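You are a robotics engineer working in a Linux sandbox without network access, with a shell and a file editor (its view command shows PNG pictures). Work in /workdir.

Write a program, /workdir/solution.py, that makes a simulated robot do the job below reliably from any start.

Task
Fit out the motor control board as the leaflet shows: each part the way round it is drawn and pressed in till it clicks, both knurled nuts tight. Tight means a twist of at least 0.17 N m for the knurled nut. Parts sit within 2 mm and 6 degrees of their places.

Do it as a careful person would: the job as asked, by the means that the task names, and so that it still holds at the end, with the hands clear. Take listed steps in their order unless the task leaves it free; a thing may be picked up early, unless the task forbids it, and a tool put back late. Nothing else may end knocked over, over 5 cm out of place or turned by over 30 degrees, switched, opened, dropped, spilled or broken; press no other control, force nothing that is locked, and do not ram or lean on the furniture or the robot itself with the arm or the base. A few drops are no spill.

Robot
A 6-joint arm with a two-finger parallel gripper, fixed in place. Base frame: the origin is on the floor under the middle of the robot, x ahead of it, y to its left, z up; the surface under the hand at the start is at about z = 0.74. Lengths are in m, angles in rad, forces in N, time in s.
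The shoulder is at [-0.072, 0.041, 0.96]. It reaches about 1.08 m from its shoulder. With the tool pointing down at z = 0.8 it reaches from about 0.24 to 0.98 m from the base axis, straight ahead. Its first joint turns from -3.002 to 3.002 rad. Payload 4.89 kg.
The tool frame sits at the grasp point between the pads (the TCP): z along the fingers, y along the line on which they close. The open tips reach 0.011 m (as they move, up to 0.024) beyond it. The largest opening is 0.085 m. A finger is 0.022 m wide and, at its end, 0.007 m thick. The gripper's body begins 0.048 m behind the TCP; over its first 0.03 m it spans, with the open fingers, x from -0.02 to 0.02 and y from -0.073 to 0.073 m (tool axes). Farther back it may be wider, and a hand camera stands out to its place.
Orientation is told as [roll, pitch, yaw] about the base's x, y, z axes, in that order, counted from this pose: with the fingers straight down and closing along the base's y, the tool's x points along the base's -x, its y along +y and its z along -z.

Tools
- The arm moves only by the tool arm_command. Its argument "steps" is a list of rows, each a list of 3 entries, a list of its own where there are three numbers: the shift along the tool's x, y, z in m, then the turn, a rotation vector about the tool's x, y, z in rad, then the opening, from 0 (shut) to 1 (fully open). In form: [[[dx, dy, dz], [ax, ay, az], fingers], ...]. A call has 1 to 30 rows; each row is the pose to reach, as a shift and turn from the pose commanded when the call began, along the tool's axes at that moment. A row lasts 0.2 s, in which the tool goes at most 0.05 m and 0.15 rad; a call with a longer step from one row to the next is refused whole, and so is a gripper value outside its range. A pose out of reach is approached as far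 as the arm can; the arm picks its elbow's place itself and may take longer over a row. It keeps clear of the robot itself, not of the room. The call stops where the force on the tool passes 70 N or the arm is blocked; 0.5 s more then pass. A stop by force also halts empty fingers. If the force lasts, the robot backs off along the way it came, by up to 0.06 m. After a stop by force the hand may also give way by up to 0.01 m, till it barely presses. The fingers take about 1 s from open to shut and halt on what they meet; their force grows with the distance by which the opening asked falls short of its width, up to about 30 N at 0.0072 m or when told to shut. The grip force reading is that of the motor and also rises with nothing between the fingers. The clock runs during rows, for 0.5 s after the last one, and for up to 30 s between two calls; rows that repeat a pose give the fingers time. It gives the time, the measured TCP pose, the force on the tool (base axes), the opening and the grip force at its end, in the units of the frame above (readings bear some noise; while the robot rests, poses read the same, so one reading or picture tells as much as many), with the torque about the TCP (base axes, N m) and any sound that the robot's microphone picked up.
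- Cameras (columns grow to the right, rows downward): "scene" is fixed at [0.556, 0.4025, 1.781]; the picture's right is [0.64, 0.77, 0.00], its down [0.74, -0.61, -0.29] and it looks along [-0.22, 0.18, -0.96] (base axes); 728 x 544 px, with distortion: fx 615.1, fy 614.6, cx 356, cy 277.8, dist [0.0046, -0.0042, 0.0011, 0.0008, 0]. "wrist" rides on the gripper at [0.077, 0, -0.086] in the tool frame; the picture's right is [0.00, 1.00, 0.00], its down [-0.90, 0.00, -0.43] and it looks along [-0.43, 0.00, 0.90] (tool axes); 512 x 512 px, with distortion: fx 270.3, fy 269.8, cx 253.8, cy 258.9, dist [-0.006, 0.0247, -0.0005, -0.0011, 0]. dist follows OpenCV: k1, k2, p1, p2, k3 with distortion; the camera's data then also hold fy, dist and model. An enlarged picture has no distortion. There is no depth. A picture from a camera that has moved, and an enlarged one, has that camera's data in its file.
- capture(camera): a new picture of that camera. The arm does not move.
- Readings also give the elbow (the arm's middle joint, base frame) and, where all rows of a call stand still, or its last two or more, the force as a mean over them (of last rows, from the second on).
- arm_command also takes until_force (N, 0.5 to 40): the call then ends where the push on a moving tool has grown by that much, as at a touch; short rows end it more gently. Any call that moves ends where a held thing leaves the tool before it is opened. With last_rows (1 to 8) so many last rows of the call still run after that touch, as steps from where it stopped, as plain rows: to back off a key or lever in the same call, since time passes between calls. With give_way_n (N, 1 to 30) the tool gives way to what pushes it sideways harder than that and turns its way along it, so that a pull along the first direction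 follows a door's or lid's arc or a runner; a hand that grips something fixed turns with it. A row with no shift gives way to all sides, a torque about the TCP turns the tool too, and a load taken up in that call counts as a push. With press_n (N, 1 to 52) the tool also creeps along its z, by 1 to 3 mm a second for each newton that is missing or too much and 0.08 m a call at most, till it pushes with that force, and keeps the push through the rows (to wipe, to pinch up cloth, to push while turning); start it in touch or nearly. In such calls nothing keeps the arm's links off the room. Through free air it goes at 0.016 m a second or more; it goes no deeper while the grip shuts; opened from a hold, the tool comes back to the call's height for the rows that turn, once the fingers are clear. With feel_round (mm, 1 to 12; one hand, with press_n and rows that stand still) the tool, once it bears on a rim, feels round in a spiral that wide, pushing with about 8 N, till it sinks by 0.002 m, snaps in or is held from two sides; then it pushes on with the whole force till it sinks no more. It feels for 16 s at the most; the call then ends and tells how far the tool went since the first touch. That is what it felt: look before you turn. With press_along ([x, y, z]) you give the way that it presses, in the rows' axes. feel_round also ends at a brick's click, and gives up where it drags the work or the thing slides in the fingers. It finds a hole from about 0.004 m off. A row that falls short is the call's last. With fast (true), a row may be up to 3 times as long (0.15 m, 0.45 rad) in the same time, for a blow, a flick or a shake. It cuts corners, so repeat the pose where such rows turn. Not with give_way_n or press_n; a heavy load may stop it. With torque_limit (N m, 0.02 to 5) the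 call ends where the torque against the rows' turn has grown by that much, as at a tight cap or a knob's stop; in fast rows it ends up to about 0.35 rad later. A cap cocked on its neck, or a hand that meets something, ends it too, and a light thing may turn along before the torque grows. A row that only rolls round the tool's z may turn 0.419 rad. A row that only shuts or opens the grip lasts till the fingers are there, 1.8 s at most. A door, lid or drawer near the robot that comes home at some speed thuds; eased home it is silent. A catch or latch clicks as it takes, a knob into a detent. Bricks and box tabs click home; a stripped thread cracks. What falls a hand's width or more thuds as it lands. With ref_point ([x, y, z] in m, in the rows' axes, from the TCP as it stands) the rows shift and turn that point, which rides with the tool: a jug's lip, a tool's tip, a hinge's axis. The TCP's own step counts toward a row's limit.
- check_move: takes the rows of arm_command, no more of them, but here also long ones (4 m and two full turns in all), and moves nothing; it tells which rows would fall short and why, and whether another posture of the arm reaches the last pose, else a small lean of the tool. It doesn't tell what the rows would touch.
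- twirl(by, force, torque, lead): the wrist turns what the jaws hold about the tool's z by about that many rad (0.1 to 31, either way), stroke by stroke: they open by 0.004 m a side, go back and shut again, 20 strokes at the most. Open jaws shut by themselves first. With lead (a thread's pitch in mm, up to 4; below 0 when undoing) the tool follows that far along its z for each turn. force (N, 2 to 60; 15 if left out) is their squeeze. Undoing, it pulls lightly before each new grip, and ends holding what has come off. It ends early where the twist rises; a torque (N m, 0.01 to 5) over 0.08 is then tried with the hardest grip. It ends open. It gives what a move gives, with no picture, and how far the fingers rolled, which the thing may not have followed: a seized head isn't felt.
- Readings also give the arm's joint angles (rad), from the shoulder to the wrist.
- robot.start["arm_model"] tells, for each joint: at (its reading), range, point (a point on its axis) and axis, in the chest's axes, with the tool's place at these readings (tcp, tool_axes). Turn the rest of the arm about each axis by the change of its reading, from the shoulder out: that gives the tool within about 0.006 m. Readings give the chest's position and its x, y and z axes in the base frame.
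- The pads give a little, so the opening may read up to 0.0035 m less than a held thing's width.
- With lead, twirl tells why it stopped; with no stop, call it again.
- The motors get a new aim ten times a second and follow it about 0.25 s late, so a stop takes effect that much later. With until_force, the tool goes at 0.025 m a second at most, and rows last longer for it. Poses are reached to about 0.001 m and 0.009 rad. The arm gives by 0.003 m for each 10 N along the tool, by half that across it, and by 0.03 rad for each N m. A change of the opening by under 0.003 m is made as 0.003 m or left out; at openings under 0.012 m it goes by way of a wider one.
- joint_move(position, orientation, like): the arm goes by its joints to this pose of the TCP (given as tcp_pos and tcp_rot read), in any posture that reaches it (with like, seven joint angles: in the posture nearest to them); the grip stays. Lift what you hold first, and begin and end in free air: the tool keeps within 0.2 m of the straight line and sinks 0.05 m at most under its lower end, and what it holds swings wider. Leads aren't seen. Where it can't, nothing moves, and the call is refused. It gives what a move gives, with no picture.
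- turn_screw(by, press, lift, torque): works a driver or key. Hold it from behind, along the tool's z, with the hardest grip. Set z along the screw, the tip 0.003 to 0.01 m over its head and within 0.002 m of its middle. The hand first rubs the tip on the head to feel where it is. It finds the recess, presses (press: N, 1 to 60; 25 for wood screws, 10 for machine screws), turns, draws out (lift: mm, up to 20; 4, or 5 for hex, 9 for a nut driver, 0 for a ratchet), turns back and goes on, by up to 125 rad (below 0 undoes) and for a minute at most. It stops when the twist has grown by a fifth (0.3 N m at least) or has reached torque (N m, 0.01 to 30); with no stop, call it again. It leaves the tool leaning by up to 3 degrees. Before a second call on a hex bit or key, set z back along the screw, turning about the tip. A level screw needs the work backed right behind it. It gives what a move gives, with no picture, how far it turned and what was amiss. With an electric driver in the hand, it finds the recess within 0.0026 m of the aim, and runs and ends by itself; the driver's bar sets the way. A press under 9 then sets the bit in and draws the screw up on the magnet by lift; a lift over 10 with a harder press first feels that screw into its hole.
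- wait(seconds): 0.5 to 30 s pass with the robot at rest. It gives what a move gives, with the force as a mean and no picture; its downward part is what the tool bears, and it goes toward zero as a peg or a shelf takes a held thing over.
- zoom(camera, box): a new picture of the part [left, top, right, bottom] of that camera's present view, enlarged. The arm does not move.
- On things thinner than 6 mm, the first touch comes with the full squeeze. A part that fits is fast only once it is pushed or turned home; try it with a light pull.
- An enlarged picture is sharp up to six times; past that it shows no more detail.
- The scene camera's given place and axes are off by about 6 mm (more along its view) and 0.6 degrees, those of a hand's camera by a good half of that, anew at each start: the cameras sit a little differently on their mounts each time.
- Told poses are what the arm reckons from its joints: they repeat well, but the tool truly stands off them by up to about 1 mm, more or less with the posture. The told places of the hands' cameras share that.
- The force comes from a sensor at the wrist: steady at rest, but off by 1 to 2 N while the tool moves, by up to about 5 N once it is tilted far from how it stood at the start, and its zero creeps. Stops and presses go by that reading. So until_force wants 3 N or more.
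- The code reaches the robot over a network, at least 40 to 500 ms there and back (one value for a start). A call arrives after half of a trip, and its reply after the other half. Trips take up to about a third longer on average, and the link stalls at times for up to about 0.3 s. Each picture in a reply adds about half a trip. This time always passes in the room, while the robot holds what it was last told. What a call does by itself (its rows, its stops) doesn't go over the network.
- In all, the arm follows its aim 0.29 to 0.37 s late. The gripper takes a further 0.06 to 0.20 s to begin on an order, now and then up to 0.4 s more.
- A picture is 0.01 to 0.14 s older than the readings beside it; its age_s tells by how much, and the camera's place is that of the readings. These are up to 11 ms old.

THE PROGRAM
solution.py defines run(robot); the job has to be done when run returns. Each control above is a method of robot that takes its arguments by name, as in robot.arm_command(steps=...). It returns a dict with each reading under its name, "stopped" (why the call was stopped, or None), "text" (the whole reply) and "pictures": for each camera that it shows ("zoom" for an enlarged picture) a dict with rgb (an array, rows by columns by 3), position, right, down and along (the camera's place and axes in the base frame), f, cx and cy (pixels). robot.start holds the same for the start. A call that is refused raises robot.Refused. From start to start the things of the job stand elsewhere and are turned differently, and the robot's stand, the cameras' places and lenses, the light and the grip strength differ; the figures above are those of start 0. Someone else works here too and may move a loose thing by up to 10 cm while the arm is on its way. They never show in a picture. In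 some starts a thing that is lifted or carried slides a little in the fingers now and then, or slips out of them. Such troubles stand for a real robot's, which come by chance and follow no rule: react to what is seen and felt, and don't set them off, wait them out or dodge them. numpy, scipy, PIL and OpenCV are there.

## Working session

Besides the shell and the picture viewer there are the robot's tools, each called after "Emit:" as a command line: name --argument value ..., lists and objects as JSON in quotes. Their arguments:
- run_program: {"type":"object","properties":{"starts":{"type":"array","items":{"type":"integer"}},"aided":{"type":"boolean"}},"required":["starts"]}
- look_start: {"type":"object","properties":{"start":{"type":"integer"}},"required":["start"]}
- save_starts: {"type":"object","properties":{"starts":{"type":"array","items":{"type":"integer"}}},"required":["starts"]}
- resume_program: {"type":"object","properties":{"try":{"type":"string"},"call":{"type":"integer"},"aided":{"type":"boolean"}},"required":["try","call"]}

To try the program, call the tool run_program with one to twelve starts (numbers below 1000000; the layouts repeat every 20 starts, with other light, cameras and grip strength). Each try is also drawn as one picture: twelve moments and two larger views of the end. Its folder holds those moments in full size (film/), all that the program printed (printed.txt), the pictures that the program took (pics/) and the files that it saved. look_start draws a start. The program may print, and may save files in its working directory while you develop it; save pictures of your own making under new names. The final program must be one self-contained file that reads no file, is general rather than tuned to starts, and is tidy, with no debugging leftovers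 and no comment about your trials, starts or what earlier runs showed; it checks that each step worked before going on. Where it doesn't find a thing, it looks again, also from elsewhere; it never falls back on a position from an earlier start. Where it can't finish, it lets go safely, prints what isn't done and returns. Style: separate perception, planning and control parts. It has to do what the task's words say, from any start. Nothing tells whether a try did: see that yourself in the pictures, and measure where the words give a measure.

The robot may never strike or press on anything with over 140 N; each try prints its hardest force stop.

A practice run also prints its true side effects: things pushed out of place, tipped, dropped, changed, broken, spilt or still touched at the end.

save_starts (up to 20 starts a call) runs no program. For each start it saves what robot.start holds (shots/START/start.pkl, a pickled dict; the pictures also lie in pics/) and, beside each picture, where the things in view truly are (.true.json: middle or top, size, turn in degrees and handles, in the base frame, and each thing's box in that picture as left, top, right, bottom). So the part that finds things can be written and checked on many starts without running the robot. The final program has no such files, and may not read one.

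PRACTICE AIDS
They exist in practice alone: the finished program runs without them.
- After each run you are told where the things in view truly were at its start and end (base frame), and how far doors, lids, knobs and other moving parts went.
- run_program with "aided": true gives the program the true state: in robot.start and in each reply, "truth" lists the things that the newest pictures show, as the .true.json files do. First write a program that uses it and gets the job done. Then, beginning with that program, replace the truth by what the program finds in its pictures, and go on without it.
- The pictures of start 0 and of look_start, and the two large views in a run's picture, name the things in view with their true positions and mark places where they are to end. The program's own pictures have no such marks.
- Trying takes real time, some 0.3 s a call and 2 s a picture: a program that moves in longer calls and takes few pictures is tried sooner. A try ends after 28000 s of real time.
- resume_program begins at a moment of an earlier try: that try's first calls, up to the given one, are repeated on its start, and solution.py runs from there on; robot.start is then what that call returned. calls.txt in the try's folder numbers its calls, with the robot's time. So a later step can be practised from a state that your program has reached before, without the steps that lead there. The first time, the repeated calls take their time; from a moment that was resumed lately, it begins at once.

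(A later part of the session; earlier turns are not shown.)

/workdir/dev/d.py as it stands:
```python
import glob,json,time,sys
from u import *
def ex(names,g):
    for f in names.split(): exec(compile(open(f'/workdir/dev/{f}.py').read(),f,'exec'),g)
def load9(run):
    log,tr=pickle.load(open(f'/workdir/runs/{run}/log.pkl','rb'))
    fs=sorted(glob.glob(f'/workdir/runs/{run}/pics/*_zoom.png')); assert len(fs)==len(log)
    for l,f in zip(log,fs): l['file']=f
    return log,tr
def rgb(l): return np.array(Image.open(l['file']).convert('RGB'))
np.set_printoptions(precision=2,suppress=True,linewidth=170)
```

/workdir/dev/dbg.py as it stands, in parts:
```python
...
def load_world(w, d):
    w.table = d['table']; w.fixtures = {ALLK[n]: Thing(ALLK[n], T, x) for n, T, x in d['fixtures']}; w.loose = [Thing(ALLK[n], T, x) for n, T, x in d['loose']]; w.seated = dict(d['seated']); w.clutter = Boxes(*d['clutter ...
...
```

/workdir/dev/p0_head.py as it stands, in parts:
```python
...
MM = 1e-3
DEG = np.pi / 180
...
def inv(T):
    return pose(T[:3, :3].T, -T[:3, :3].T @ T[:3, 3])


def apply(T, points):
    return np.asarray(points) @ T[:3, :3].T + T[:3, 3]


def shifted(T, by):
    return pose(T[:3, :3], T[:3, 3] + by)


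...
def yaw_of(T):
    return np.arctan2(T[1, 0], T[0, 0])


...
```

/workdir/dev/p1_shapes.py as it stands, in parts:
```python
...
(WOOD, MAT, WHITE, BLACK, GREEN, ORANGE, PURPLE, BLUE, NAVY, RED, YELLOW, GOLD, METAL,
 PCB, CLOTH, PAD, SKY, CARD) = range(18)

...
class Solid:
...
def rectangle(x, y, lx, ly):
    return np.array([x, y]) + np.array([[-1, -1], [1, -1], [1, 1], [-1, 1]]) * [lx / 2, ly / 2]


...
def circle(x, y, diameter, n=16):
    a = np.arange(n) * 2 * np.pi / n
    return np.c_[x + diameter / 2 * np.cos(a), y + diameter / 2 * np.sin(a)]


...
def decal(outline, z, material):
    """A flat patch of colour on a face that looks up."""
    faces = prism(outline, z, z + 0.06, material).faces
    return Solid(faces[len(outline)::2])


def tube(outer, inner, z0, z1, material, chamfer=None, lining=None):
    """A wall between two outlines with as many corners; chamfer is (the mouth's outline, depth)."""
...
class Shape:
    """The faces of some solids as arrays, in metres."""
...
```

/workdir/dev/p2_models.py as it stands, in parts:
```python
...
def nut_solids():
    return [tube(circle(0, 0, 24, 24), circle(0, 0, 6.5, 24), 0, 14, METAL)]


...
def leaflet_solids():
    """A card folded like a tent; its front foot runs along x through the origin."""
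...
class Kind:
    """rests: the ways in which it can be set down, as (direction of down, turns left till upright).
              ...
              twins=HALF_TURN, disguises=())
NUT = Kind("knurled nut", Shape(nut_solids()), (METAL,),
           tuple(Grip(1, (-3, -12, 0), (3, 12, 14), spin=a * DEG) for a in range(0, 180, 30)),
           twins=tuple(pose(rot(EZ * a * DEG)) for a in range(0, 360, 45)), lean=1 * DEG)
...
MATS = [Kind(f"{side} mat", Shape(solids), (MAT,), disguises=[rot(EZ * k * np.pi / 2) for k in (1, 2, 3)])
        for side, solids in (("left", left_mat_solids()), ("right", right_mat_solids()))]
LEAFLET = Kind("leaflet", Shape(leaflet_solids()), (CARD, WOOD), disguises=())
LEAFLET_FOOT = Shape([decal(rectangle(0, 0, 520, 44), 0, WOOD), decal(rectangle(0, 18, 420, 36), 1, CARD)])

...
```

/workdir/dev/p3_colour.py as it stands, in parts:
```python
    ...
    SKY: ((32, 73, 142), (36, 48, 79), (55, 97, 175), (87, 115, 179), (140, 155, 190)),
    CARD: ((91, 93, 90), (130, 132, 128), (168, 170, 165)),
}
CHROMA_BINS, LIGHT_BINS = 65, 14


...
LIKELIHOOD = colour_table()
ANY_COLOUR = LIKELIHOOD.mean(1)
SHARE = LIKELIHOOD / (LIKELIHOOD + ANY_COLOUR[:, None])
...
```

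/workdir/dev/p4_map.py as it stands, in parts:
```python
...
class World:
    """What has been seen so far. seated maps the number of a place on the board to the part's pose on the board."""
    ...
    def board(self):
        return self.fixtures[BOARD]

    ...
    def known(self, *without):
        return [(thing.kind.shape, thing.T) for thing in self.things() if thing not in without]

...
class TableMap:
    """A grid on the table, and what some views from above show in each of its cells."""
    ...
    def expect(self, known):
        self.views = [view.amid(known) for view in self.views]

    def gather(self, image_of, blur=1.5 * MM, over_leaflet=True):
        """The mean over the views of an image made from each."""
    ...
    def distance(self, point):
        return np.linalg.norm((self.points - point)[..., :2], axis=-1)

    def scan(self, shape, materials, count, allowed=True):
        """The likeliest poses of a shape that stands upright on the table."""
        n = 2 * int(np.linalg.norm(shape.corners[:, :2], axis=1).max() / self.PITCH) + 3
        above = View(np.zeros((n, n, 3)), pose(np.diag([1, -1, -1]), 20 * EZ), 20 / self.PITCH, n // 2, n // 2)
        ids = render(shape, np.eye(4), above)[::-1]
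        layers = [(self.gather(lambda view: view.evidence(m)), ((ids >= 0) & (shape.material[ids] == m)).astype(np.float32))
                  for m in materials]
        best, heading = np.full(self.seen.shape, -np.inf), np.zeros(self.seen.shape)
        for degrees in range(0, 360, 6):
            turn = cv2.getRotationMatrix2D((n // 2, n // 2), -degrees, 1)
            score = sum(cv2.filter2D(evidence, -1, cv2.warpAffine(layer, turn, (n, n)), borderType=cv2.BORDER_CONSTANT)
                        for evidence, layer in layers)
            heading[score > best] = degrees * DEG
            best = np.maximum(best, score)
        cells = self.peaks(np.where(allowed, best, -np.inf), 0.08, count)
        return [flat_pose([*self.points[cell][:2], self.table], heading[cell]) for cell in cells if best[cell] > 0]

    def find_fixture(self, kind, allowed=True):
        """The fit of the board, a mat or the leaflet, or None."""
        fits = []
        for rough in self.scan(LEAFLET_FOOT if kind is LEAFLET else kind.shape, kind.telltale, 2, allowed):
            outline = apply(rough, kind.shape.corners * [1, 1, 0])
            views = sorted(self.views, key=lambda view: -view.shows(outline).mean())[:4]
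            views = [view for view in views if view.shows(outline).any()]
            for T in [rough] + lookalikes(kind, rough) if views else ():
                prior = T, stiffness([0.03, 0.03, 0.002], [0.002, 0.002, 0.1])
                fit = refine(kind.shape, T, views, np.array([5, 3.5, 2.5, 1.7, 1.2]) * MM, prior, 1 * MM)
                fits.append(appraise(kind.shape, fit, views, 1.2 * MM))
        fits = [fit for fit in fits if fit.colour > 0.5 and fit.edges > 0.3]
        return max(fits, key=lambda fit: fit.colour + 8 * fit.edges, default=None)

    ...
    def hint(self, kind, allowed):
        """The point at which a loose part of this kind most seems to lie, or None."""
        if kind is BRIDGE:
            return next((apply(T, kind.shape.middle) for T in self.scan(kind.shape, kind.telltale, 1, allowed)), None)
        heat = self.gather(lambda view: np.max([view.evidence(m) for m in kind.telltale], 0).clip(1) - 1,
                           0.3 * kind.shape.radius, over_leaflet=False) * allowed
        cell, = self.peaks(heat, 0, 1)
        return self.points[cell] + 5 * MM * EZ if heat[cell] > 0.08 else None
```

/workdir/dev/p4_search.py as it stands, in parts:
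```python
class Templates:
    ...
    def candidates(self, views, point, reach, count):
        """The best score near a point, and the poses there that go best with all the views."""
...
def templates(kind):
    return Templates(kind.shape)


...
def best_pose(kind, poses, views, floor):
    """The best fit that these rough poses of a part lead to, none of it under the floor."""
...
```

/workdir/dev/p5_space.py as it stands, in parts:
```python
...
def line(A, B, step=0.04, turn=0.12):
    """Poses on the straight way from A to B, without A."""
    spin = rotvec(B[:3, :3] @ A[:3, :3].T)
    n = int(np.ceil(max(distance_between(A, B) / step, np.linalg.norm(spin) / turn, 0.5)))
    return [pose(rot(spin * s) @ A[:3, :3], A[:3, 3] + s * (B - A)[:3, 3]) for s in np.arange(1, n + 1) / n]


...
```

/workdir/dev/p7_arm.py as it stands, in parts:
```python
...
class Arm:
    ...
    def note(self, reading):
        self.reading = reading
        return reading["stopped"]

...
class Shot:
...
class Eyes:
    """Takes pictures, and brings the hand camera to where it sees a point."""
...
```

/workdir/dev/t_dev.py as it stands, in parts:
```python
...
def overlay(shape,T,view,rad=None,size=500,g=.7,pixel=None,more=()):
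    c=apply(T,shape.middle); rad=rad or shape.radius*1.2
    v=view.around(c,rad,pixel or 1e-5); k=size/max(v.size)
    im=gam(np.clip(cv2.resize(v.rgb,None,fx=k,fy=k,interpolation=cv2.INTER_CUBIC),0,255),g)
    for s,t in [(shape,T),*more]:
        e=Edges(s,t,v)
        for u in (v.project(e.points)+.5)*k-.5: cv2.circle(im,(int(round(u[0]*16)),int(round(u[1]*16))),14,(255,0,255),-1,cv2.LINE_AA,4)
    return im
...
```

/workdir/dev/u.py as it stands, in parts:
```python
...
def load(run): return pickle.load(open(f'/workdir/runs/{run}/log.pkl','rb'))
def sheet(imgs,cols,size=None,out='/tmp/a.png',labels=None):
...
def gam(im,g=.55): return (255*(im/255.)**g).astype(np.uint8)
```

Emit:
run_program --starts '[0,9,5,16]'

```text
start 0: the program ran to its end; ended at 470 s after 166 calls; force stops 0; side effects: none; picture: runs/010_start0/film.png
truly, at the start (base frame, m): control board chassis middle [0.315, 0.688, 0.771], turned 0.0 degrees; fan bridge middle [0.622, 0.818, 0.755], turned 108.0 degrees; motor driver middle [-0.012, 0.608, 0.756], turned 118.0 degrees; terminal block middle [0.006, 0.682, 0.754], turned -71.0 degrees; motor driver middle [0.02, 0.601, 0.756], turned -65.0 degrees; terminal block middle [0.12, 0.651, 0.754], turned -159.0 degrees; motor driver middle [0.404, 0.581, 0.751], turned 111.0 degrees; terminal block middle [0.106, 0.725, 0.754], turned -121.0 degrees; motor driver middle [0.195, 0.572, 0.751], turned 107.0 degrees; terminal block middle [0.236, 0.523, 0.746], turned 107.0 degrees; flat fuse middle [0.68, 0.542, 0.742], turned 66.0 degrees; flat fuse middle [0.445, 0.591, 0.75], turned 129.0 degrees; flat fuse middle [0.533, 0.568, 0.742], turned -35.0 degrees; relay middle [0.334, 0.573, 0.753], turned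 -4.0 degrees; processor card middle [0.024, 0.766, 0.761], turned 0.0 degrees; radio card middle [0.125, 0.765, 0.768], turned 0.0 degrees
truly, at the end (base frame, m): control board chassis middle [0.315, 0.688, 0.771], turned 0.0 degrees; fan bridge middle [0.622, 0.818, 0.755], turned 108.0 degrees; motor driver middle [-0.012, 0.608, 0.756], turned 118.0 degrees; terminal block middle [0.006, 0.682, 0.754], turned -71.0 degrees; motor driver middle [0.02, 0.601, 0.756], turned -65.0 degrees; terminal block middle [0.12, 0.651, 0.754], turned -159.0 degrees; motor driver middle [0.404, 0.581, 0.751], turned 111.0 degrees; terminal block middle [0.106, 0.725, 0.754], turned -121.0 degrees; motor driver middle [0.195, 0.572, 0.751], turned 107.0 degrees; terminal block middle [0.236, 0.523, 0.746], turned 107.0 degrees; flat fuse middle [0.68, 0.542, 0.742], turned 66.0 degrees; flat fuse middle [0.445, 0.591, 0.75], turned 129.0 degrees; flat fuse middle [0.533, 0.568, 0.742], turned -35.0 degrees; relay middle [0.334, 0.573, 0.753], turned -4.0 degrees; processor card middle [0.024, 0.766, 0.761], turned 0.0 degrees; radio card middle [0.125, 0.765, 0.768], turned 0.0 degrees
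[p16 c35 t84] fixtures 10 board [314.2 688.2 739.9] -0.11 left mat [ 69.  698.2 739.1] -0.10 right mat [559.1 698.8 739.1] -0.08 leaflet [314.6 834.  740.1] 0.28
[p19 c42 t111] inspect [622.2 820.2 747.9] 3 fan bridge fit(s7.02 c2.78 e0.95 sh1.16 [621.6 817.5 747.8] tilt 5)
[p22 c48 t127] inspect [326.2 572.2 754.9] 3 relay fit(s7.50 c2.48 e0.95 sh1.48 [341.7 572.5 753.3] tilt 90)
[p25 c55 t153] inspect [ 38.2 768.2 754.9] 3 processor card fit(s4.33 c1.27 e0.71 sh1.18 [ 24.2 766.  757.3] tilt 0)
[p28 c62 t175] inspect [538.2 680.2 754.9] 3 None
[p30 c66 t188] inspect [538.2 680.2 754.9] 3 None
[p33 c72 t204] inspect [682.2 580.2 754.9] 3 None
[p35 c77 t224] inspect [682.2 580.2 754.9] 3 None
[p38 c84 t244] inspect [546.2 688.2 754.9] 3 None
[p40 c88 t257] inspect [546.2 688.2 754.9] 3 None
[p43 c95 t278] inspect [  6.2 684.2 754.9] 3 terminal block fit(s8.51 c2.84 e0.98 sh1.61 [ 10.5 684.2 754.7] tilt 90)
[p46 c102 t300] inspect [122.2 648.2 754.9] 3 terminal block fit(s8.43 c2.82 e0.96 sh1.63 [121.1 645.6 754.4] tilt 90)
[p49 c109 t320] inspect [106.2 724.2 754.9] 3 terminal block fit(s8.30 c2.81 e0.95 sh1.60 [110.2 721.7 754.4] tilt 90)
[p52 c115 t336] inspect [234.2 524.2 754.9] 3 terminal block fit(s8.44 c2.85 e0.96 sh1.62 [229.9 521.1 746.4] tilt 90)
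[p55 c122 t356] inspect [682.2 544.2 754.9] 3 red fuse fit(s8.70 c2.71 e0.96 sh1.79 [676.2 543.3 741.8] tilt 87)
[p58 c128 t375] inspect [122.2 768.2 754.9] 3 radio card fit(s5.02 c1.59 e0.85 sh1.01 [124.  764.2 756.8] tilt 0)
[p61 c135 t397] inspect [402.2 580.2 754.9] 3 motor driver fit(s6.04 c2.29 e0.85 sh1.15 [403.2 580.7 757. ] tilt 180)
[p64 c141 t413] inspect [ -9.8 612.2 754.9] 3 motor driver fit(s7.20 c2.68 e0.95 sh1.27 [-16.7 606.2 757.3] tilt 98)
[p67 c147 t427] inspect [ 14.2 596.2 754.9] 3 motor driver fit(s7.11 c2.62 e0.95 sh1.26 [ 23.4 602.9 757.4] tilt 98)
[p70 c153 t440] inspect [198.2 572.2 754.9] 3 motor driver fit(s6.18 c2.31 e0.86 sh1.19 [194.6 571.8 756.6] tilt 180)
[p73 c159 t455] inspect [530.2 564.2 754.9] 3 yellow fuse fit(s8.83 c2.75 e0.96 sh1.82 [534.3 570.5 742.3] tilt 87)
[p76 c166 t470] inspect [446.2 592.2 754.9] 3 blue fuse fit(s8.90 c2.71 e0.95 sh1.89 [441.8 588.8 750.4] tilt 87)
[p76 c166 t470] missing ['knurled nut'] 382.88 103.55

start 9: the program ran to its end; ended at 656 s after 235 calls; force stops 0; side effects: none; picture: runs/010_start9/film.png
truly, at the start (base frame, m): control board chassis middle [0.639, 0.334, 0.771], turned -45.0 degrees; fan bridge middle [0.954, 0.206, 0.755], turned -131.0 degrees; motor driver middle [0.323, 0.444, 0.751], turned 44.0 degrees; terminal block middle [0.407, 0.434, 0.754], turned 77.0 degrees; motor driver middle [0.336, 0.428, 0.751], turned -140.0 degrees; terminal block middle [0.401, 0.526, 0.754], turned -38.0 degrees; motor driver middle [0.491, 0.436, 0.756], turned -111.0 degrees; terminal block middle [0.495, 0.498, 0.762], turned 45.0 degrees; motor driver middle [0.575, 0.462, 0.756], turned 82.0 degrees; terminal block middle [0.519, 0.288, 0.746], turned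 89.0 degrees; flat fuse middle [0.968, 0.347, 0.742], turned -54.0 degrees; flat fuse middle [0.576, 0.247, 0.742], turned -29.0 degrees; flat fuse middle [0.735, 0.144, 0.75], turned -15.0 degrees; relay middle [0.76, 0.22, 0.765], turned 45.0 degrees; processor card middle [0.488, 0.595, 0.761], turned -45.0 degrees; radio card middle [0.559, 0.523, 0.768], turned -45.0 degrees
truly, at the end (base frame, m): control board chassis middle [0.639, 0.334, 0.771], turned -45.0 degrees; fan bridge middle [0.954, 0.206, 0.755], turned -131.0 degrees; terminal block middle [0.519, 0.288, 0.746], turned 89.0 degrees; flat fuse middle [0.968, 0.347, 0.742], turned -54.0 degrees; flat fuse middle [0.576, 0.247, 0.742], turned -29.0 degrees; flat fuse middle [0.735, 0.144, 0.75], turned -15.0 degrees; relay middle [0.76, 0.22, 0.765], turned 45.0 degrees; processor card middle [0.488, 0.595, 0.761], turned -45.0 degrees; knurled nut middle [0.829, 0.15, 0.755], turned 90.0 degrees; knurled nut middle [0.773, 0.073, 0.755], turned 115.0 degrees; fuse board middle [0.819, 0.168, 0.748], turned -45.0 degrees; control board leaflet middle [0.795, 0.553, 0.873], turned -45.0 degrees; module board middle [0.472, 0.515, 0.748], turned -45.0 degrees

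[p26 c59 t158] inspect [735.1 510.  754.5] 3 None
[p28 c64 t180] inspect [735.1 510.  754.5] 3 None
[p31 c71 t203] inspect [735.1 526.  754.5] 3 None
[p33 c75 t215] inspect [735.1 526.  754.5] 3 None
[p36 c81 t230] inspect [499.1 586.  754.5] 3 processor card fit(s4.57 c1.40 e0.73 sh1.16 [489.4 594.2 756.5] tilt 0)
[p39 c88 t252] inspect [791.1 430.  754.5] 3 None
[p41 c93 t271] inspect [791.1 430.  754.5] 3 None
[p44 c99 t286] inspect [799.1 438.  754.5] 3 None
[p46 c103 t302] inspect [799.1 438.  754.5] 3 None
[p49 c110 t323] inspect [599.1 634.  754.5] 3 None
[p51 c115 t341] inspect [599.1 634.  754.5] 3 None
[p54 c121 t356] inspect [407.1 434.  754.5] 3 terminal block fit(s8.25 c2.83 e0.98 sh1.53 [401.9 435.  754.3] tilt 90)
[p57 c127 t372] inspect [403.1 526.  754.5] 3 terminal block fit(s8.27 c2.77 e0.96 sh1.60 [405.4 530.3 754.3] tilt 90)
[p60 c133 t387] inspect [519.1 286.  754.5] 3 terminal block fit(s8.29 c2.81 e0.97 sh1.56 [513.8 288.  746.1] tilt 90)
[p63 c139 t402] inspect [495.1 494.  754.5] 3 terminal block fit(s7.22 c2.55 e0.96 sh1.33 [495.2 497.5 756.4] tilt 0)
[p66 c146 t422] inspect [963.1 342.  754.5] 3 red fuse fit(s5.00 c1.28 e0.67 sh1.80 [971.1 347.6 742.4] tilt 86)
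[p69 c153 t443] inspect [775.1 462.  754.5] 3 None
[p71 c157 t459] inspect [775.1 462.  754.5] 3 None
[p74 c163 t473] inspect [879.1 362.  754.5] 3 None
[p76 c167 t486] inspect [879.1 362.  754.5] 3 None
[p79 c173 t502] inspect [563.1 526.  754.5] 3 radio card fit(s5.49 c2.01 e0.86 sh1.02 [558.5 522.1 756.4] tilt 0)
[p82 c179 t515] inspect [487.1 434.  754.5] 3 motor driver fit(s7.04 c2.61 e0.95 sh1.24 [495.9 433.6 756.9] tilt 99)
[p85 c185 t529] inspect [339.1 426.  754.5] 3 motor driver fit(s6.06 c2.18 e0.87 sh1.18 [336.9 427.1 756.7] tilt 180)
[p88 c191 t542] inspect [323.1 442.  754.5] 3 motor driver fit(s5.56 c2.25 e0.85 sh0.96 [323.7 443.1 756.2] tilt 180)
[p91 c197 t556] inspect [583.1 462.  754.5] 3 None
[p93 c201 t568] inspect [583.1 462.  754.5] 3 None
[p96 c207 t581] inspect [575.1 454.  754.5] 3 None
[p98 c211 t591] inspect [575.1 454.  754.5] 3 None
[p101 c217 t604] inspect [575.1 242.  754.5] 3 blue fuse fit(s8.20 c2.59 e0.96 sh1.68 [578.1 249.3 741.8] tilt 87)
[p104 c223 t617] inspect [575.1 470.  754.5] 3 None
[p106 c228 t635] inspect [575.1 470.  754.5] 3 None
[p109 c235 t656] inspect [735.1 138.  754.5] 3 yellow fuse fit(s8.46 c2.66 e0.95 sh1.75 [736.4 146.3 750.3] tilt 87)
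[p109 c235 t656] missing ['motor driver', 'relay', 'knurled nut'] 587.52 162.24

start 5: the program ran to its end; ended at 634 s after 233 calls; force stops 0; side effects: none; picture: runs/010_start5/film.png
truly, at the start (base frame, m): control board chassis middle [0.674, 0.299, 0.771], turned -45.0 degrees; fan bridge middle [0.901, 0.18, 0.763], turned -45.0 degrees; motor driver middle [0.357, 0.543, 0.75], turned -148.0 degrees; terminal block middle [0.474, 0.57, 0.754], turned -131.0 degrees; motor driver middle [0.405, 0.456, 0.756], turned -34.0 degrees; terminal block middle [0.51, 0.521, 0.754], turned -49.0 degrees; motor driver middle [0.604, 0.439, 0.756], turned 127.0 degrees; terminal block middle [0.511, 0.413, 0.754], turned 159.0 degrees; motor driver middle [0.475, 0.335, 0.751], turned 72.0 degrees; terminal block middle [0.598, 0.226, 0.746], turned 29.0 degrees; flat fuse middle [0.973, 0.197, 0.742], turned -80.0 degrees; flat fuse middle [0.735, 0.199, 0.75], turned -119.0 degrees; flat fuse middle [1.014, 0.212, 0.742], turned -38.0 degrees; relay middle [0.795, 0.185, 0.765], turned 45.0 degrees; processor card middle [0.56, 0.522, 0.756], turned 124.0 degrees; radio card middle [0.594, 0.488, 0.768], turned -45.0 degrees
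truly, at the end (base frame, m): control board chassis middle [0.674, 0.299, 0.771], turned -45.0 degrees; fan bridge middle [0.901, 0.18, 0.763], turned -45.0 degrees; motor driver middle [0.357, 0.543, 0.75], turned -148.0 degrees; terminal block middle [0.474, 0.57, 0.754], turned -131.0 degrees; motor driver middle [0.405, 0.456, 0.756], turned -34.0 degrees; terminal block middle [0.51, 0.521, 0.754], turned -49.0 degrees; motor driver middle [0.604, 0.439, 0.756], turned 127.0 degrees; terminal block middle [0.511, 0.413, 0.754], turned 159.0 degrees; motor driver middle [0.475, 0.335, 0.751], turned 72.0 degrees; terminal block middle [0.598, 0.226, 0.746], turned 29.0 degrees; flat fuse middle [0.973, 0.197, 0.742], turned -80.0 degrees; flat fuse middle [0.735, 0.199, 0.75], turned -119.0 degrees; flat fuse middle [1.014, 0.212, 0.742], turned -38.0 degrees; relay middle [0.795, 0.184, 0.765], turned 45.0 degrees; processor card middle [0.56, 0.522, 0.756], turned 124.0 degrees; radio card middle [0.594, 0.488, 0.768], turned -45.0 degrees
[805.3 426.1 754.6] 3 None
[p28 c61 t152] inspect [805.3 426.1 754.6] 3 None
[p31 c68 t171] inspect [801.3 450.1 754.6] 3 None
[p33 c72 t185] inspect [801.3 450.1 754.6] 3 None
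[p36 c78 t200] inspect [733.3 198.1 754.6] 3 blue fuse fit(s5.54 c1.98 e0.85 sh1.08 [734.3 197.8 752.2] tilt 180)
[p39 c84 t216] inspect [837.3 386.1 754.6] 3 None
[p41 c88 t231] inspect [837.3 386.1 754.6] 3 None
[p44 c95 t253] inspect [553.3 530.1 754.6] 3 processor card fit(s6.12 c2.24 e0.94 sh1.05 [554.9 518.4 758.3] tilt 104)
[p47 c102 t274] inspect [953.3 262.1 754.6] 3 None
[p49 c106 t286] inspect [953.3 262.1 754.6] 3 None
[p52 c112 t300] inspect [941.3 258.1 754.6] 3 None
[p54 c116 t311] inspect [941.3 258.1 754.6] 3 None
[p57 c122 t326] inspect [969.3  62.1 754.6] 3 knurled nut fit(s5.79 c2.07 e0.68 sh1.48 [967.3  66.8 740.8] tilt 12)
[p60 c129 t345] inspect [961.3 270.1 754.6] 3 None
[p62 c134 t361] inspect [961.3 270.1 754.6] 3 None
[p65 c141 t380] inspect [597.3 226.1 754.6] 3 terminal block fit(s8.46 c2.83 e0.94 sh1.66 [594.1 229.6 746.4] tilt 90)
[p68 c147 t396] inspect [477.3 566.1 754.6] 3 terminal block fit(s8.34 c2.82 e0.94 sh1.63 [478.3 564.4 754. ] tilt 90)
[p71 c153 t410] inspect [509.3 410.1 754.6] 3 terminal block fit(s8.40 c2.79 e0.97 sh1.62 [508.  406.  754.3] tilt 90)
[p74 c159 t424] inspect [513.3 522.1 754.6] 3 terminal block fit(s8.53 c2.84 e0.98 sh1.62 [513.7 523.3 754.6] tilt 90)
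[p77 c166 t444] inspect [965.3 194.1 754.6] 3 red fuse fit(s8.44 c2.65 e0.97 sh1.72 [975.9 195.9 741.2] tilt 87)
[p80 c173 t465] inspect [849.3 394.1 754.6] 3 None
[p82 c178 t482] inspect [849.3 394.1 754.6] 3 None
[p85 c184 t497] inspect [957.3 294.1 754.6] 3 None
[p87 c189 t512] inspect [957.3 294.1 754.6] 3 None
[p90 c195 t529] inspect [949.3 286.1 754.6] 3 None
[p92 c199 t542] inspect [949.3 286.1 754.6] 3 None
[p95 c205 t558] inspect [473.3 334.1 754.6] 3 motor driver fit(s6.16 c2.39 e0.86 sh1.13 [474.  333.5 756.7] tilt 180)
[p98 c212 t578] inspect [401.3 450.1 754.6] 3 motor driver fit(s7.01 c2.57 e0.95 sh1.24 [407.4 458.7 757.1] tilt 99)
[p101 c219 t595] inspect [609.3 442.1 754.6] 3 motor driver fit(s6.98 c2.66 e0.95 sh1.20 [599.  434.7 756.7] tilt 98)
[p104 c225 t609] inspect [353.3 542.1 754.6] 3 motor driver fit(s5.89 c2.30 e0.85 sh1.08 [352.  538.9 751.3] tilt 103)
[p107 c233 t634] inspect [1009.3  206.1  754.6] 3 yellow fuse fit(s8.67 c2.71 e0.98 sh1.75 [1016.1  213.3  742.3] tilt 87)
[p107 c233 t634] missing ['radio card', 'relay', 'knurled nut'] 577.82 158.12

start 16: the program ran to its end; ended at 529 s after 187 calls; force stops 0; side effects: none; picture: runs/010_start16/film.png
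truly, at the start (base frame, m): control board chassis middle [0.315, 0.738, 0.771], turned 0.0 degrees; fan bridge middle [0.56, 0.814, 0.763], turned 0.0 degrees; motor driver middle [-0.073, 0.704, 0.748], turned -151.0 degrees; terminal block middle [0.171, 0.78, 0.754], turned 177.0 degrees; motor driver middle [0.035, 0.608, 0.748], turned 162.0 degrees; terminal block middle [0.054, 0.774, 0.754], turned -121.0 degrees; motor driver middle [0.104, 0.577, 0.751], turned -81.0 degrees; terminal block middle [0.121, 0.696, 0.754], turned 176.0 degrees; motor driver middle [0.099, 0.62, 0.75], turned 10.0 degrees; terminal block middle [0.357, 0.626, 0.746], turned -95.0 degrees; flat fuse middle [0.558, 0.605, 0.742], turned 33.0 degrees; flat fuse middle [0.426, 0.699, 0.75], turned -92.0 degrees; flat fuse middle [0.614, 0.864, 0.746], turned -171.0 degrees; relay middle [0.46, 0.627, 0.758], turned -97.0 degrees; processor card middle [0.025, 0.816, 0.761], turned 0.0 degrees; radio card middle [0.125, 0.815, 0.768], turned 0.0 degrees
truly, at the end (base frame, m): control board chassis middle [0.315, 0.738, 0.771], turned 0.0 degrees; fan bridge middle [0.56, 0.814, 0.763], turned 0.0 degrees; motor driver middle [-0.073, 0.704, 0.748], turned -151.0 degrees; terminal block middle [0.171, 0.78, 0.754], turned 177.0 degrees; motor driver middle [0.035, 0.608, 0.748], turned 162.0 degrees; terminal block middle [0.054, 0.774, 0.754], turned -121.0 degrees; motor driver middle [0.104, 0.577, 0.751], turned -81.0 degrees; terminal block middle [0.121, 0.696, 0.754], turned 176.0 degrees; motor driver middle [0.099, 0.62, 0.75], turned 10.0 degrees; terminal block middle [0.357, 0.626, 0.746], turned -95.0 degrees; flat fuse middle [0.558, 0.605, 0.742], turned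 33.0 degrees; flat fuse middle [0.426, 0.699, 0.75], turned -92.0 degrees; flat fuse middle [0.614, 0.864, 0.746], turned -171.0 degrees; relay middle [0.46, 0.627, 0.758], turned -97.0 degrees; processor card middle [0.025, 0.816, 0.761], turned 0.0 degrees; radio card middle [0.125, 0.815, 0.768], turned 0.0 degrees
ard [315.  738.7 740. ] -0.10 left mat [ 70.3 747.9 739.6] -0.11 right mat [559.9 748.6 739.1] -0.14 leaflet [328.6 889.3 740.9] 0.50
[p18 c40 t92] inspect [563.  814.7 748. ] 3 fan bridge fit(s7.13 c2.76 e0.95 sh1.21 [560.  814.9 755.6] tilt 0)
[p21 c46 t106] inspect [459.  622.7 755. ] 3 relay fit(s7.26 c2.46 e0.95 sh1.41 [460.8 635.6 761.7] tilt 114)
[p24 c52 t128] inspect [ 43.  818.7 755. ] 3 None
[p26 c57 t148] inspect [ 43.  818.7 755. ] 3 None
[p29 c64 t166] inspect [ 19.  818.7 755. ] 3 processor card fit(s4.69 c1.38 e0.78 sh1.15 [ 24.8 816.5 757.1] tilt 0)
[p32 c72 t197] inspect [679.  690.7 755. ] 3 None
[p34 c77 t216] inspect [679.  690.7 755. ] 3 None
[p37 c83 t230] inspect [535.  750.7 755. ] 3 None
[p39 c87 t243] inspect [535.  750.7 755. ] 3 None
[p42 c93 t258] inspect [543.  758.7 755. ] 3 None
[p44 c97 t269] inspect [543.  758.7 755. ] 3 knurled nut fit(s4.92 c1.49 e0.70 sh1.43 [539.2 751.4 762. ] tilt 179)
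[p47 c103 t285] inspect [671.  682.7 755. ] 3 None
[p49 c107 t298] inspect [671.  682.7 755. ] 3 None
[p52 c113 t316] inspect [171.  778.7 755. ] 3 terminal block fit(s8.48 c2.85 e0.95 sh1.64 [170.4 774.3 754.4] tilt 90)
[p55 c119 t331] inspect [123.  690.7 755. ] 3 terminal block fit(s8.49 c2.82 e0.97 sh1.64 [120.3 690.4 754.6] tilt 90)
[p58 c126 t349] inspect [ 55.  770.7 755. ] 3 terminal block fit(s8.22 c2.82 e0.93 sh1.59 [ 58.8 771.4 754.5] tilt 90)
[p61 c133 t373] inspect [359.  626.7 755. ] 3 terminal block fit(s8.28 c2.82 e0.91 sh1.64 [363.2 625.7 746.3] tilt 90)
[p64 c140 t392] inspect [559.  602.7 755. ] 3 red fuse fit(s8.73 c2.72 e0.96 sh1.80 [556.4 608.6 742. ] tilt 88)
[p67 c148 t424] inspect [127.  822.7 755. ] 3 radio card fit(s5.22 c1.67 e0.88 sh1.01 [124.9 814.8 756.7] tilt 0)
[p70 c155 t444] inspect [103.  574.7 755. ] 3 motor driver fit(s6.10 c2.35 e0.88 sh1.11 [103.7 577.2 756.9] tilt 180)
[p73 c162 t464] inspect [-73.  698.7 755. ] 3 motor driver fit(s6.92 c2.56 e0.95 sh1.22 [-76.  708.7 749.1] tilt 98)
[p76 c168 t478] inspect [ 35.  614.7 755. ] 3 motor driver fit(s6.99 c2.55 e0.94 sh1.26 [ 33.5 603.7 749.2] tilt 98)
[p79 c174 t492] inspect [ 99.  618.7 755. ] 3 motor driver fit(s6.41 c2.63 e0.88 sh1.09 [103.5 621.9 751.5] tilt 103)
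[p82 c180 t510] inspect [611.  866.7 755. ] 3 yellow fuse fit(s7.54 c2.51 e0.93 sh1.51 [614.4 862.4 747.3] tilt 112)
[p85 c187 t529] inspect [427.  698.7 755. ] 3 blue fuse fit(s5.17 c1.80 e0.81 sh1.07 [425.8 700.  753.1] tilt 180)
[p85 c187 t529] missing ['knurled nut'] 407.81 106.47
```

```bash
cd /workdir; head -3 runs/010_start9/printed.txt | cut -c1-330; head -2 runs/010_start5/printed.txt| cut -c1-330; cat > dev/e.py <<'E'
import os,sys; os.chdir('/workdir/dev'); sys.path.insert(0,'/workdir/dev')
from d import *
ex(open('/workdir/dev/base.txt').read()+' dbg t_dev',globals())
np.set_printoptions(precision=2,suppress=True,linewidth=170)
class Run:
    def __init__(s,name):
        s.dir=glob.glob(f'/workdir/runs/{name}*')[0] if not os.path.exists(f'/workdir/runs/{name}') else f'/workdir/runs/{name}'; s.st=pickle.load(open(s.dir+'/state.pkl','rb')); s.files=sorted(glob.glob(s.dir+'/pics/*_zoom.png'),key=lambda f:int(os.path.basename(f).split('_')[0])); s.n=len(s.st['shots']); s.files=s.files[len(s.files)-s.n:]
        s.mount,s.gains=s.st['mount'],s.st['gains']
    def shot(s,i): d=s.st['shots'][i]; return Shot(np.array(Image.open(s.files[i]).convert('RGB')),d['tool'],d['lens'],d['gap'])
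    def world(s,i=None): w=World(); load_world(w,s.st['world'] if i is None else s.st['shots'][i]['world']); return w
    def view(s,i,known=None): return Eyes.view(s,s.shot(i),s.world(i).known() if known is None else known)
    def point(s,i): return s.st['shots'][i]['point']
E
cat > /tmp/q.py <<'E'
exec(open('/workdir/dev/e.py').read())
ims=[]
for n in ('010_start9','010_start5','010_start0'):
    R=Run(n); w=R.world(); k=[i for i in range(R.n) if R.st['shots'][i]['radius']==.21]; V=[R.view(i,[]) for i in k]
    M=TableMap(V,w.board.T[:3,3],.62,.74); im=np.dstack([M.gather(lambda v:v.rgb[...,k],.5*MM) for k in range(3)]).clip(0,255).astype(np.uint8); im=cv2.resize(im,None,fx=2,fy=2)
    px=lambda p:tuple(((p-M.points[0,0])[:2]/.002).astype(int).tolist())
    T=w.fixtures[LEAFLET].T; cv2.line(im,px(apply(T,[-.21,0,0])),px(apply(T,[.21,0,0])),(255,0,255),1)
    for v in V: cv2.circle(im,px(v.eye),4,(255,255,0),-1)
    ims.append(im[::-1])
for n,I in (('010_start0',(25,26,27,30,31,32)),('010_start5',(54,55,56)),('010_start9',(88,89,90))):
    R=Run(n); ims.append(np.vstack([np.hstack([cv2.resize(gam(R.shot(i).rgb,.8)[90:420,90:420],(206,206)) for i in I[j:j+3]]) for j in range(0,len(I),3)]))
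sheet(ims,3)
E
OMP_NUM_THREADS=1 python3 /tmp/q.py
```

```text
[p15 c34 t74] fixtures 9 board [639.1 334.  739.5] -44.98 left mat [473.3 513.7 738.7] -45.00 right mat [820.4 167.1 737.9] -44.95 leaflet [748.7 512.  738.9] -47.70
[p18 c42 t105] inspect [955.1 206.  747.5] 3 fan bridge fit(s7.09 c2.75 e0.94 sh1.22 [954.2 205.2 747.2] tilt 5)
[p21 c49 t123] inspect [743.1 518.  754.5] 3 None
[p15 c33 t65] fixtures 9 board [673.3 298.1 739.6] -45.16 left mat [507.1 477.9 739.1] -45.16 right mat [853.4 131.6 739.1] -45.20 leaflet [826.8 418.2 743.5] -44.00
[p18 c40 t86] inspect [901.3 178.1 747.6] 3 fan bridge fit(s6.92 c2.71 e0.94 sh1.16 [900.5 178.1 755. ] tilt 0)
```

View /tmp/a.png

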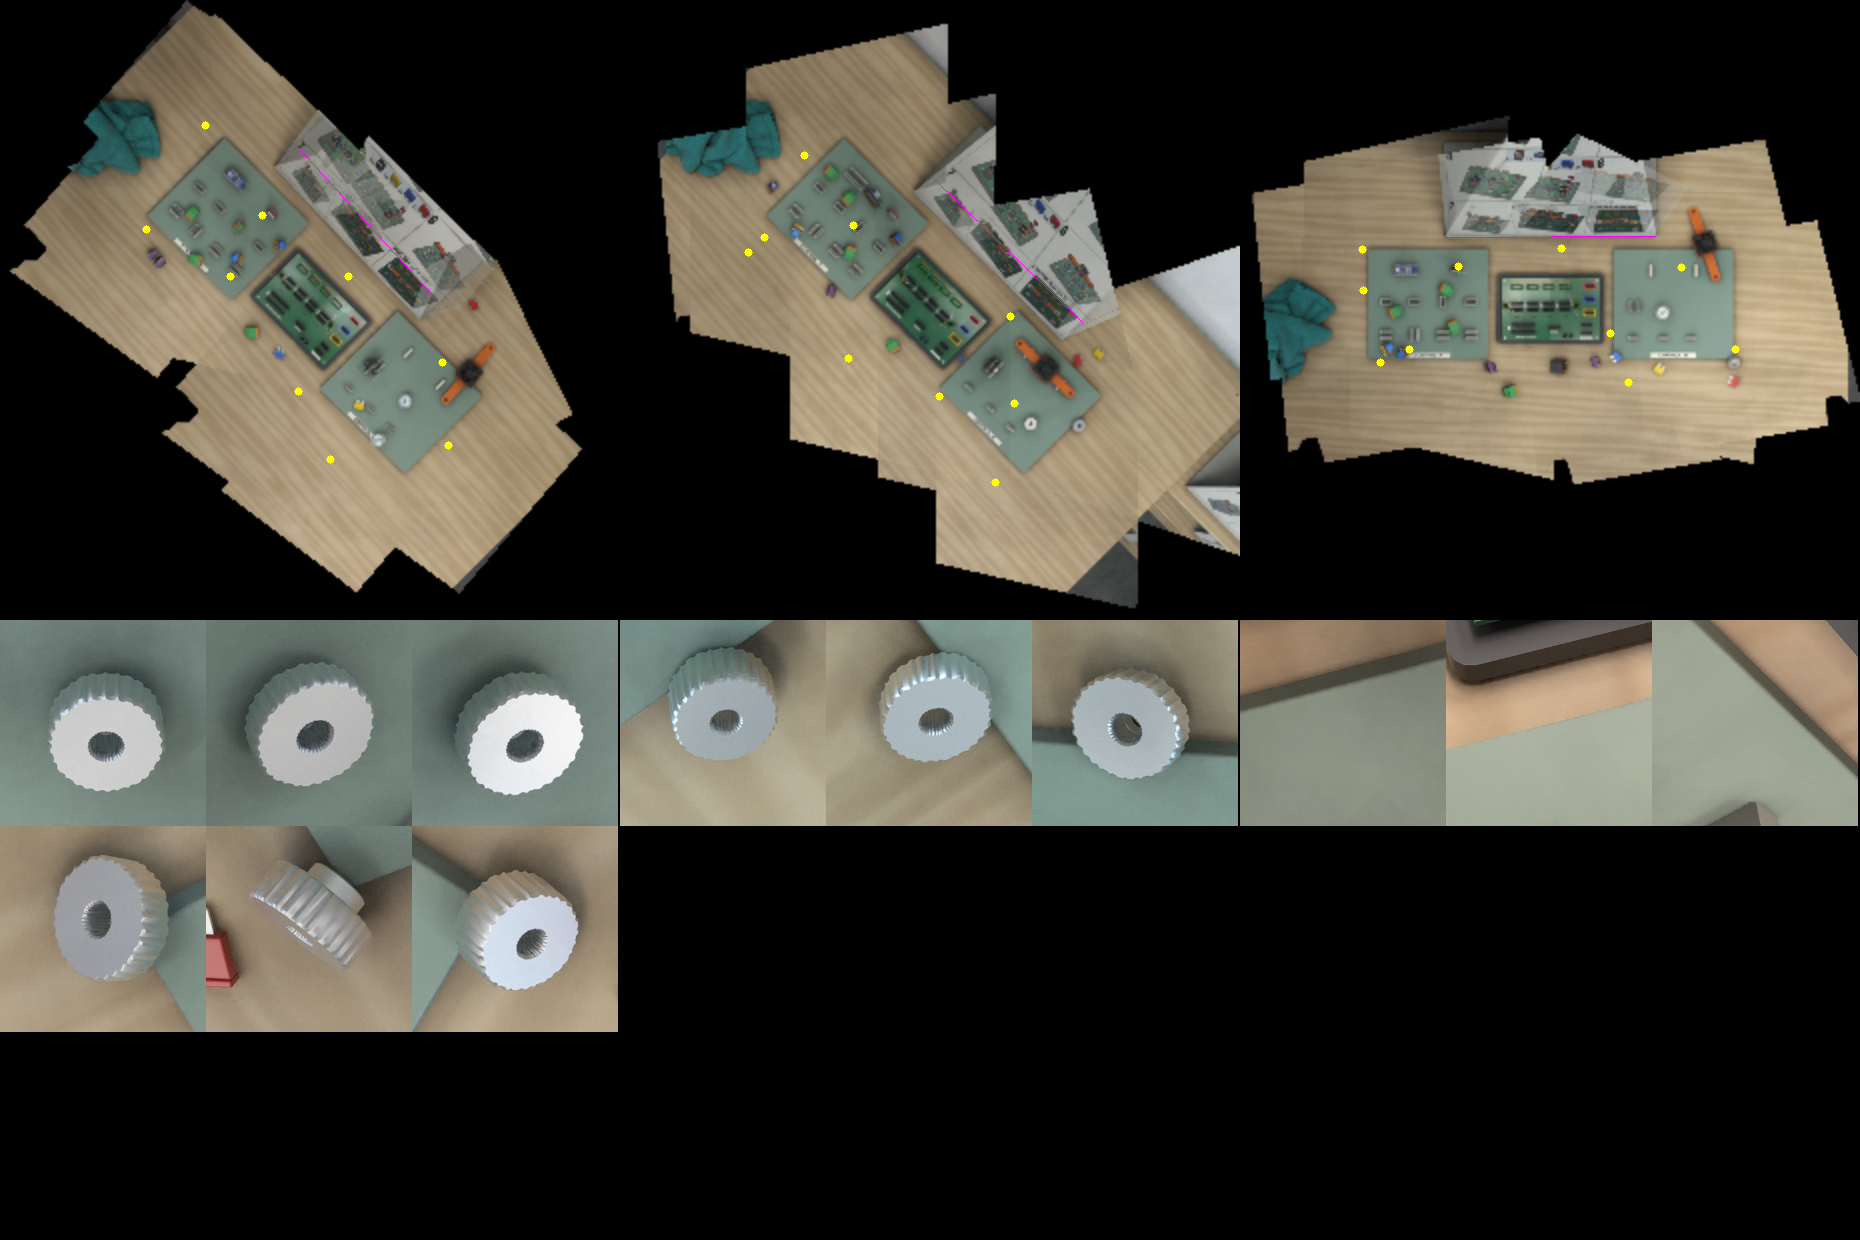

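```bash
cd /workdir/dev; python3 - <<'E'
s=open('p1_shapes.py').read()
s=s.replace("PCB, CLOTH, PAD, SKY, CARD) = range(18)","PCB, CLOTH, PAD, SKY, CARD, SILVER, MIRROR) = range(20)")
open('p1_shapes.py','w').write(s)
s=open('p3_colour.py').read()
s=s.replace('''(168, 170, 165)),
}''','''(168, 170, 165)),
    SILVER: ((125, 127, 130), (150, 156, 164), (175, 173, 172), (205, 205, 203), (245, 245, 243)),
    MIRROR: ((60, 72, 65), (85, 100, 92), (110, 122, 116), (92, 84, 72), (130, 120, 104), (150, 150, 150)),
}''').replace("ANY_COLOUR = LIKELIHOOD.mean(1)","ANY_COLOUR = LIKELIHOOD[:, :SILVER].mean(1)")
open('p3_colour.py','w').write(s)
s=open('p2_models.py').read()
s=s.replace('''    return [tube(circle(0, 0, 24, 24), circle(0, 0, 6.5, 24), 0, 14, METAL)]
''','''    solids = [tube(circle(0, 0, d, 24), circle(0, 0, 7.2, 24), *z, MIRROR) for d, z in ((23.5, (5, 14)), (13, (0, 5)))]
    return [Solid([(q, m if np.ptp(q[:, 2]) else SILVER, bevel) for q, m, bevel in s.faces], s.bounds) for s in solids]
''').replace("Shape(nut_solids()), (METAL,),","Shape(nut_solids()), (SILVER,),")
s=s.replace('''LEAFLET = Kind("leaflet", Shape(leaflet_solids()), (CARD, WOOD), disguises=())
LEAFLET_FOOT = Shape([decal(rectangle(0, 0, 520, 44), 0, WOOD), decal(rectangle(0, 18, 420, 36), 1, CARD)])''','''LEAFLET = Kind("leaflet", Shape(leaflet_solids()), disguises=())
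LEAFLET_FOOT = Shape([decal(rectangle(0, 0, 520, 56), 0, WOOD), decal(rectangle(0, 20, 420, 40), 1, CARD)])''')
open('p2_models.py','w').write(s)
s=open('p4_map.py').read()
s=s.replace('''    def scan(self, shape, materials, count, allowed=True):
        """The likeliest poses of a shape that stands upright on the table."""
''','''    def scan(self, kind, count, allowed=True):
        """The likeliest poses of a large thing that stands upright on the table."""
        if kind is LEAFLET:
            shape, strange = LEAFLET_FOOT, (2 * self.strange() - 1) * self.seen
            evidence = {CARD: strange, WOOD: -strange}
        else:
            shape, evidence = kind.shape, {m: self.gather(lambda view: view.evidence(m)) for m in kind.telltale}
''').replace('''        layers = [(self.gather(lambda view: view.evidence(m)), ((ids >= 0) & (shape.material[ids] == m)).astype(np.float32))
                  for m in materials]
''','''        layers = [(image, ((ids >= 0) & (shape.material[ids] == m)).astype(np.float32)) for m, image in evidence.items()]
''').replace("cv2.filter2D(evidence, -1","cv2.filter2D(image, -1").replace("for evidence, layer in layers)","for image, layer in layers)")
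s=s.replace("self.scan(LEAFLET_FOOT if kind is LEAFLET else kind.shape, kind.telltale, 2, allowed)","self.scan(kind, 2, allowed)").replace("self.scan(kind.shape, kind.telltale, 1, allowed)","self.scan(kind, 1, allowed)")
open('p4_map.py','w').write(s)
E
cat > /tmp/q.py <<'E'
exec(open('/workdir/dev/e.py').read())
ims=[]
for n in ('010_start9','010_start5','010_start0','010_start16'):
    R=Run(n); w=R.world(); k=[i for i in range(R.n) if R.st['shots'][i]['radius']==.21]; w.loose=[]; old=w.fixtures.pop(LEAFLET); V=[R.view(i,[]) for i in k]
    M=TableMap(V,w.board.T[:3,3],.72,.74); M.expect(w.known()); f=M.find_fixture(LEAFLET,M.distance(w.board.T[:3,3])<.28); note(n,f,(inv(w.fixtures[MATS[0]].T)@f.T)[:3,3],yaw_of(f.T)/DEG)
for n,I in (('010_start0',(25,26,27)),('010_start0',(30,31,32)),('010_start5',(54,55,56)),('010_start16',(34,35,36)),('010_start16',(29,30,31))):
    R=Run(n); V=[R.view(i) for i in I]; p=R.point(I[0]); f=best_pose(NUT,templates(NUT).candidates(V,p,.014,12)[1],V,.74); note(n,f)
    if len(ims)<9: ims+=[overlay(NUT.shape,shifted(f.T,s),v,size=560) for v,s in zip(V,f.slips)]
sheet(ims,3)
E
OMP_NUM_THREADS=1 python3 /tmp/q.py
```

```text
[p0 c0 t0] 010_start9 fit(s4.36 c1.95 e0.99 sh0.20 [711.87 466.34 741.71] tilt 0) [202.15 135.22   2.89] -46.41
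[p0 c0 t0] 010_start5 fit(s4.17 c1.97 e0.97 sh0.15 [788.82 385.3  741.25] tilt 0) [264.36 134.47   2.45] -45.22
[p0 c0 t0] 010_start0 fit(s4.25 c1.83 e0.98 sh0.18 [314.55 834.04 740.36] tilt 0) [245.33 136.26   1.44] 0.28
[p0 c0 t0] 010_start16 fit(s4.25 c1.90 e0.99 sh0.16 [328.56 889.33 740.88] tilt 0) [257.96 141.91   1.45] 0.49
[p0 c0 t0] 010_start0 fit(s5.63 c2.03 e0.74 sh1.32 [538.13 680.31 752.27] tilt 2)
[p0 c0 t0] 010_start0 fit(s5.25 c2.10 e0.70 sh1.17 [678.39 586.25 749.04] tilt 50)
[p0 c0 t0] 010_start5 fit(s6.56 c2.53 e0.79 sh1.34 [965.84  65.67 745.88] tilt 13)
[p0 c0 t0] 010_start16 fit(s5.73 c2.01 e0.74 sh1.39 [538.87 751.07 752.4 ] tilt 1)
[p0 c0 t0] 010_start16 fit(s5.86 c2.15 e0.76 sh1.30 [672.65 687.01 752.33] tilt 1)
```

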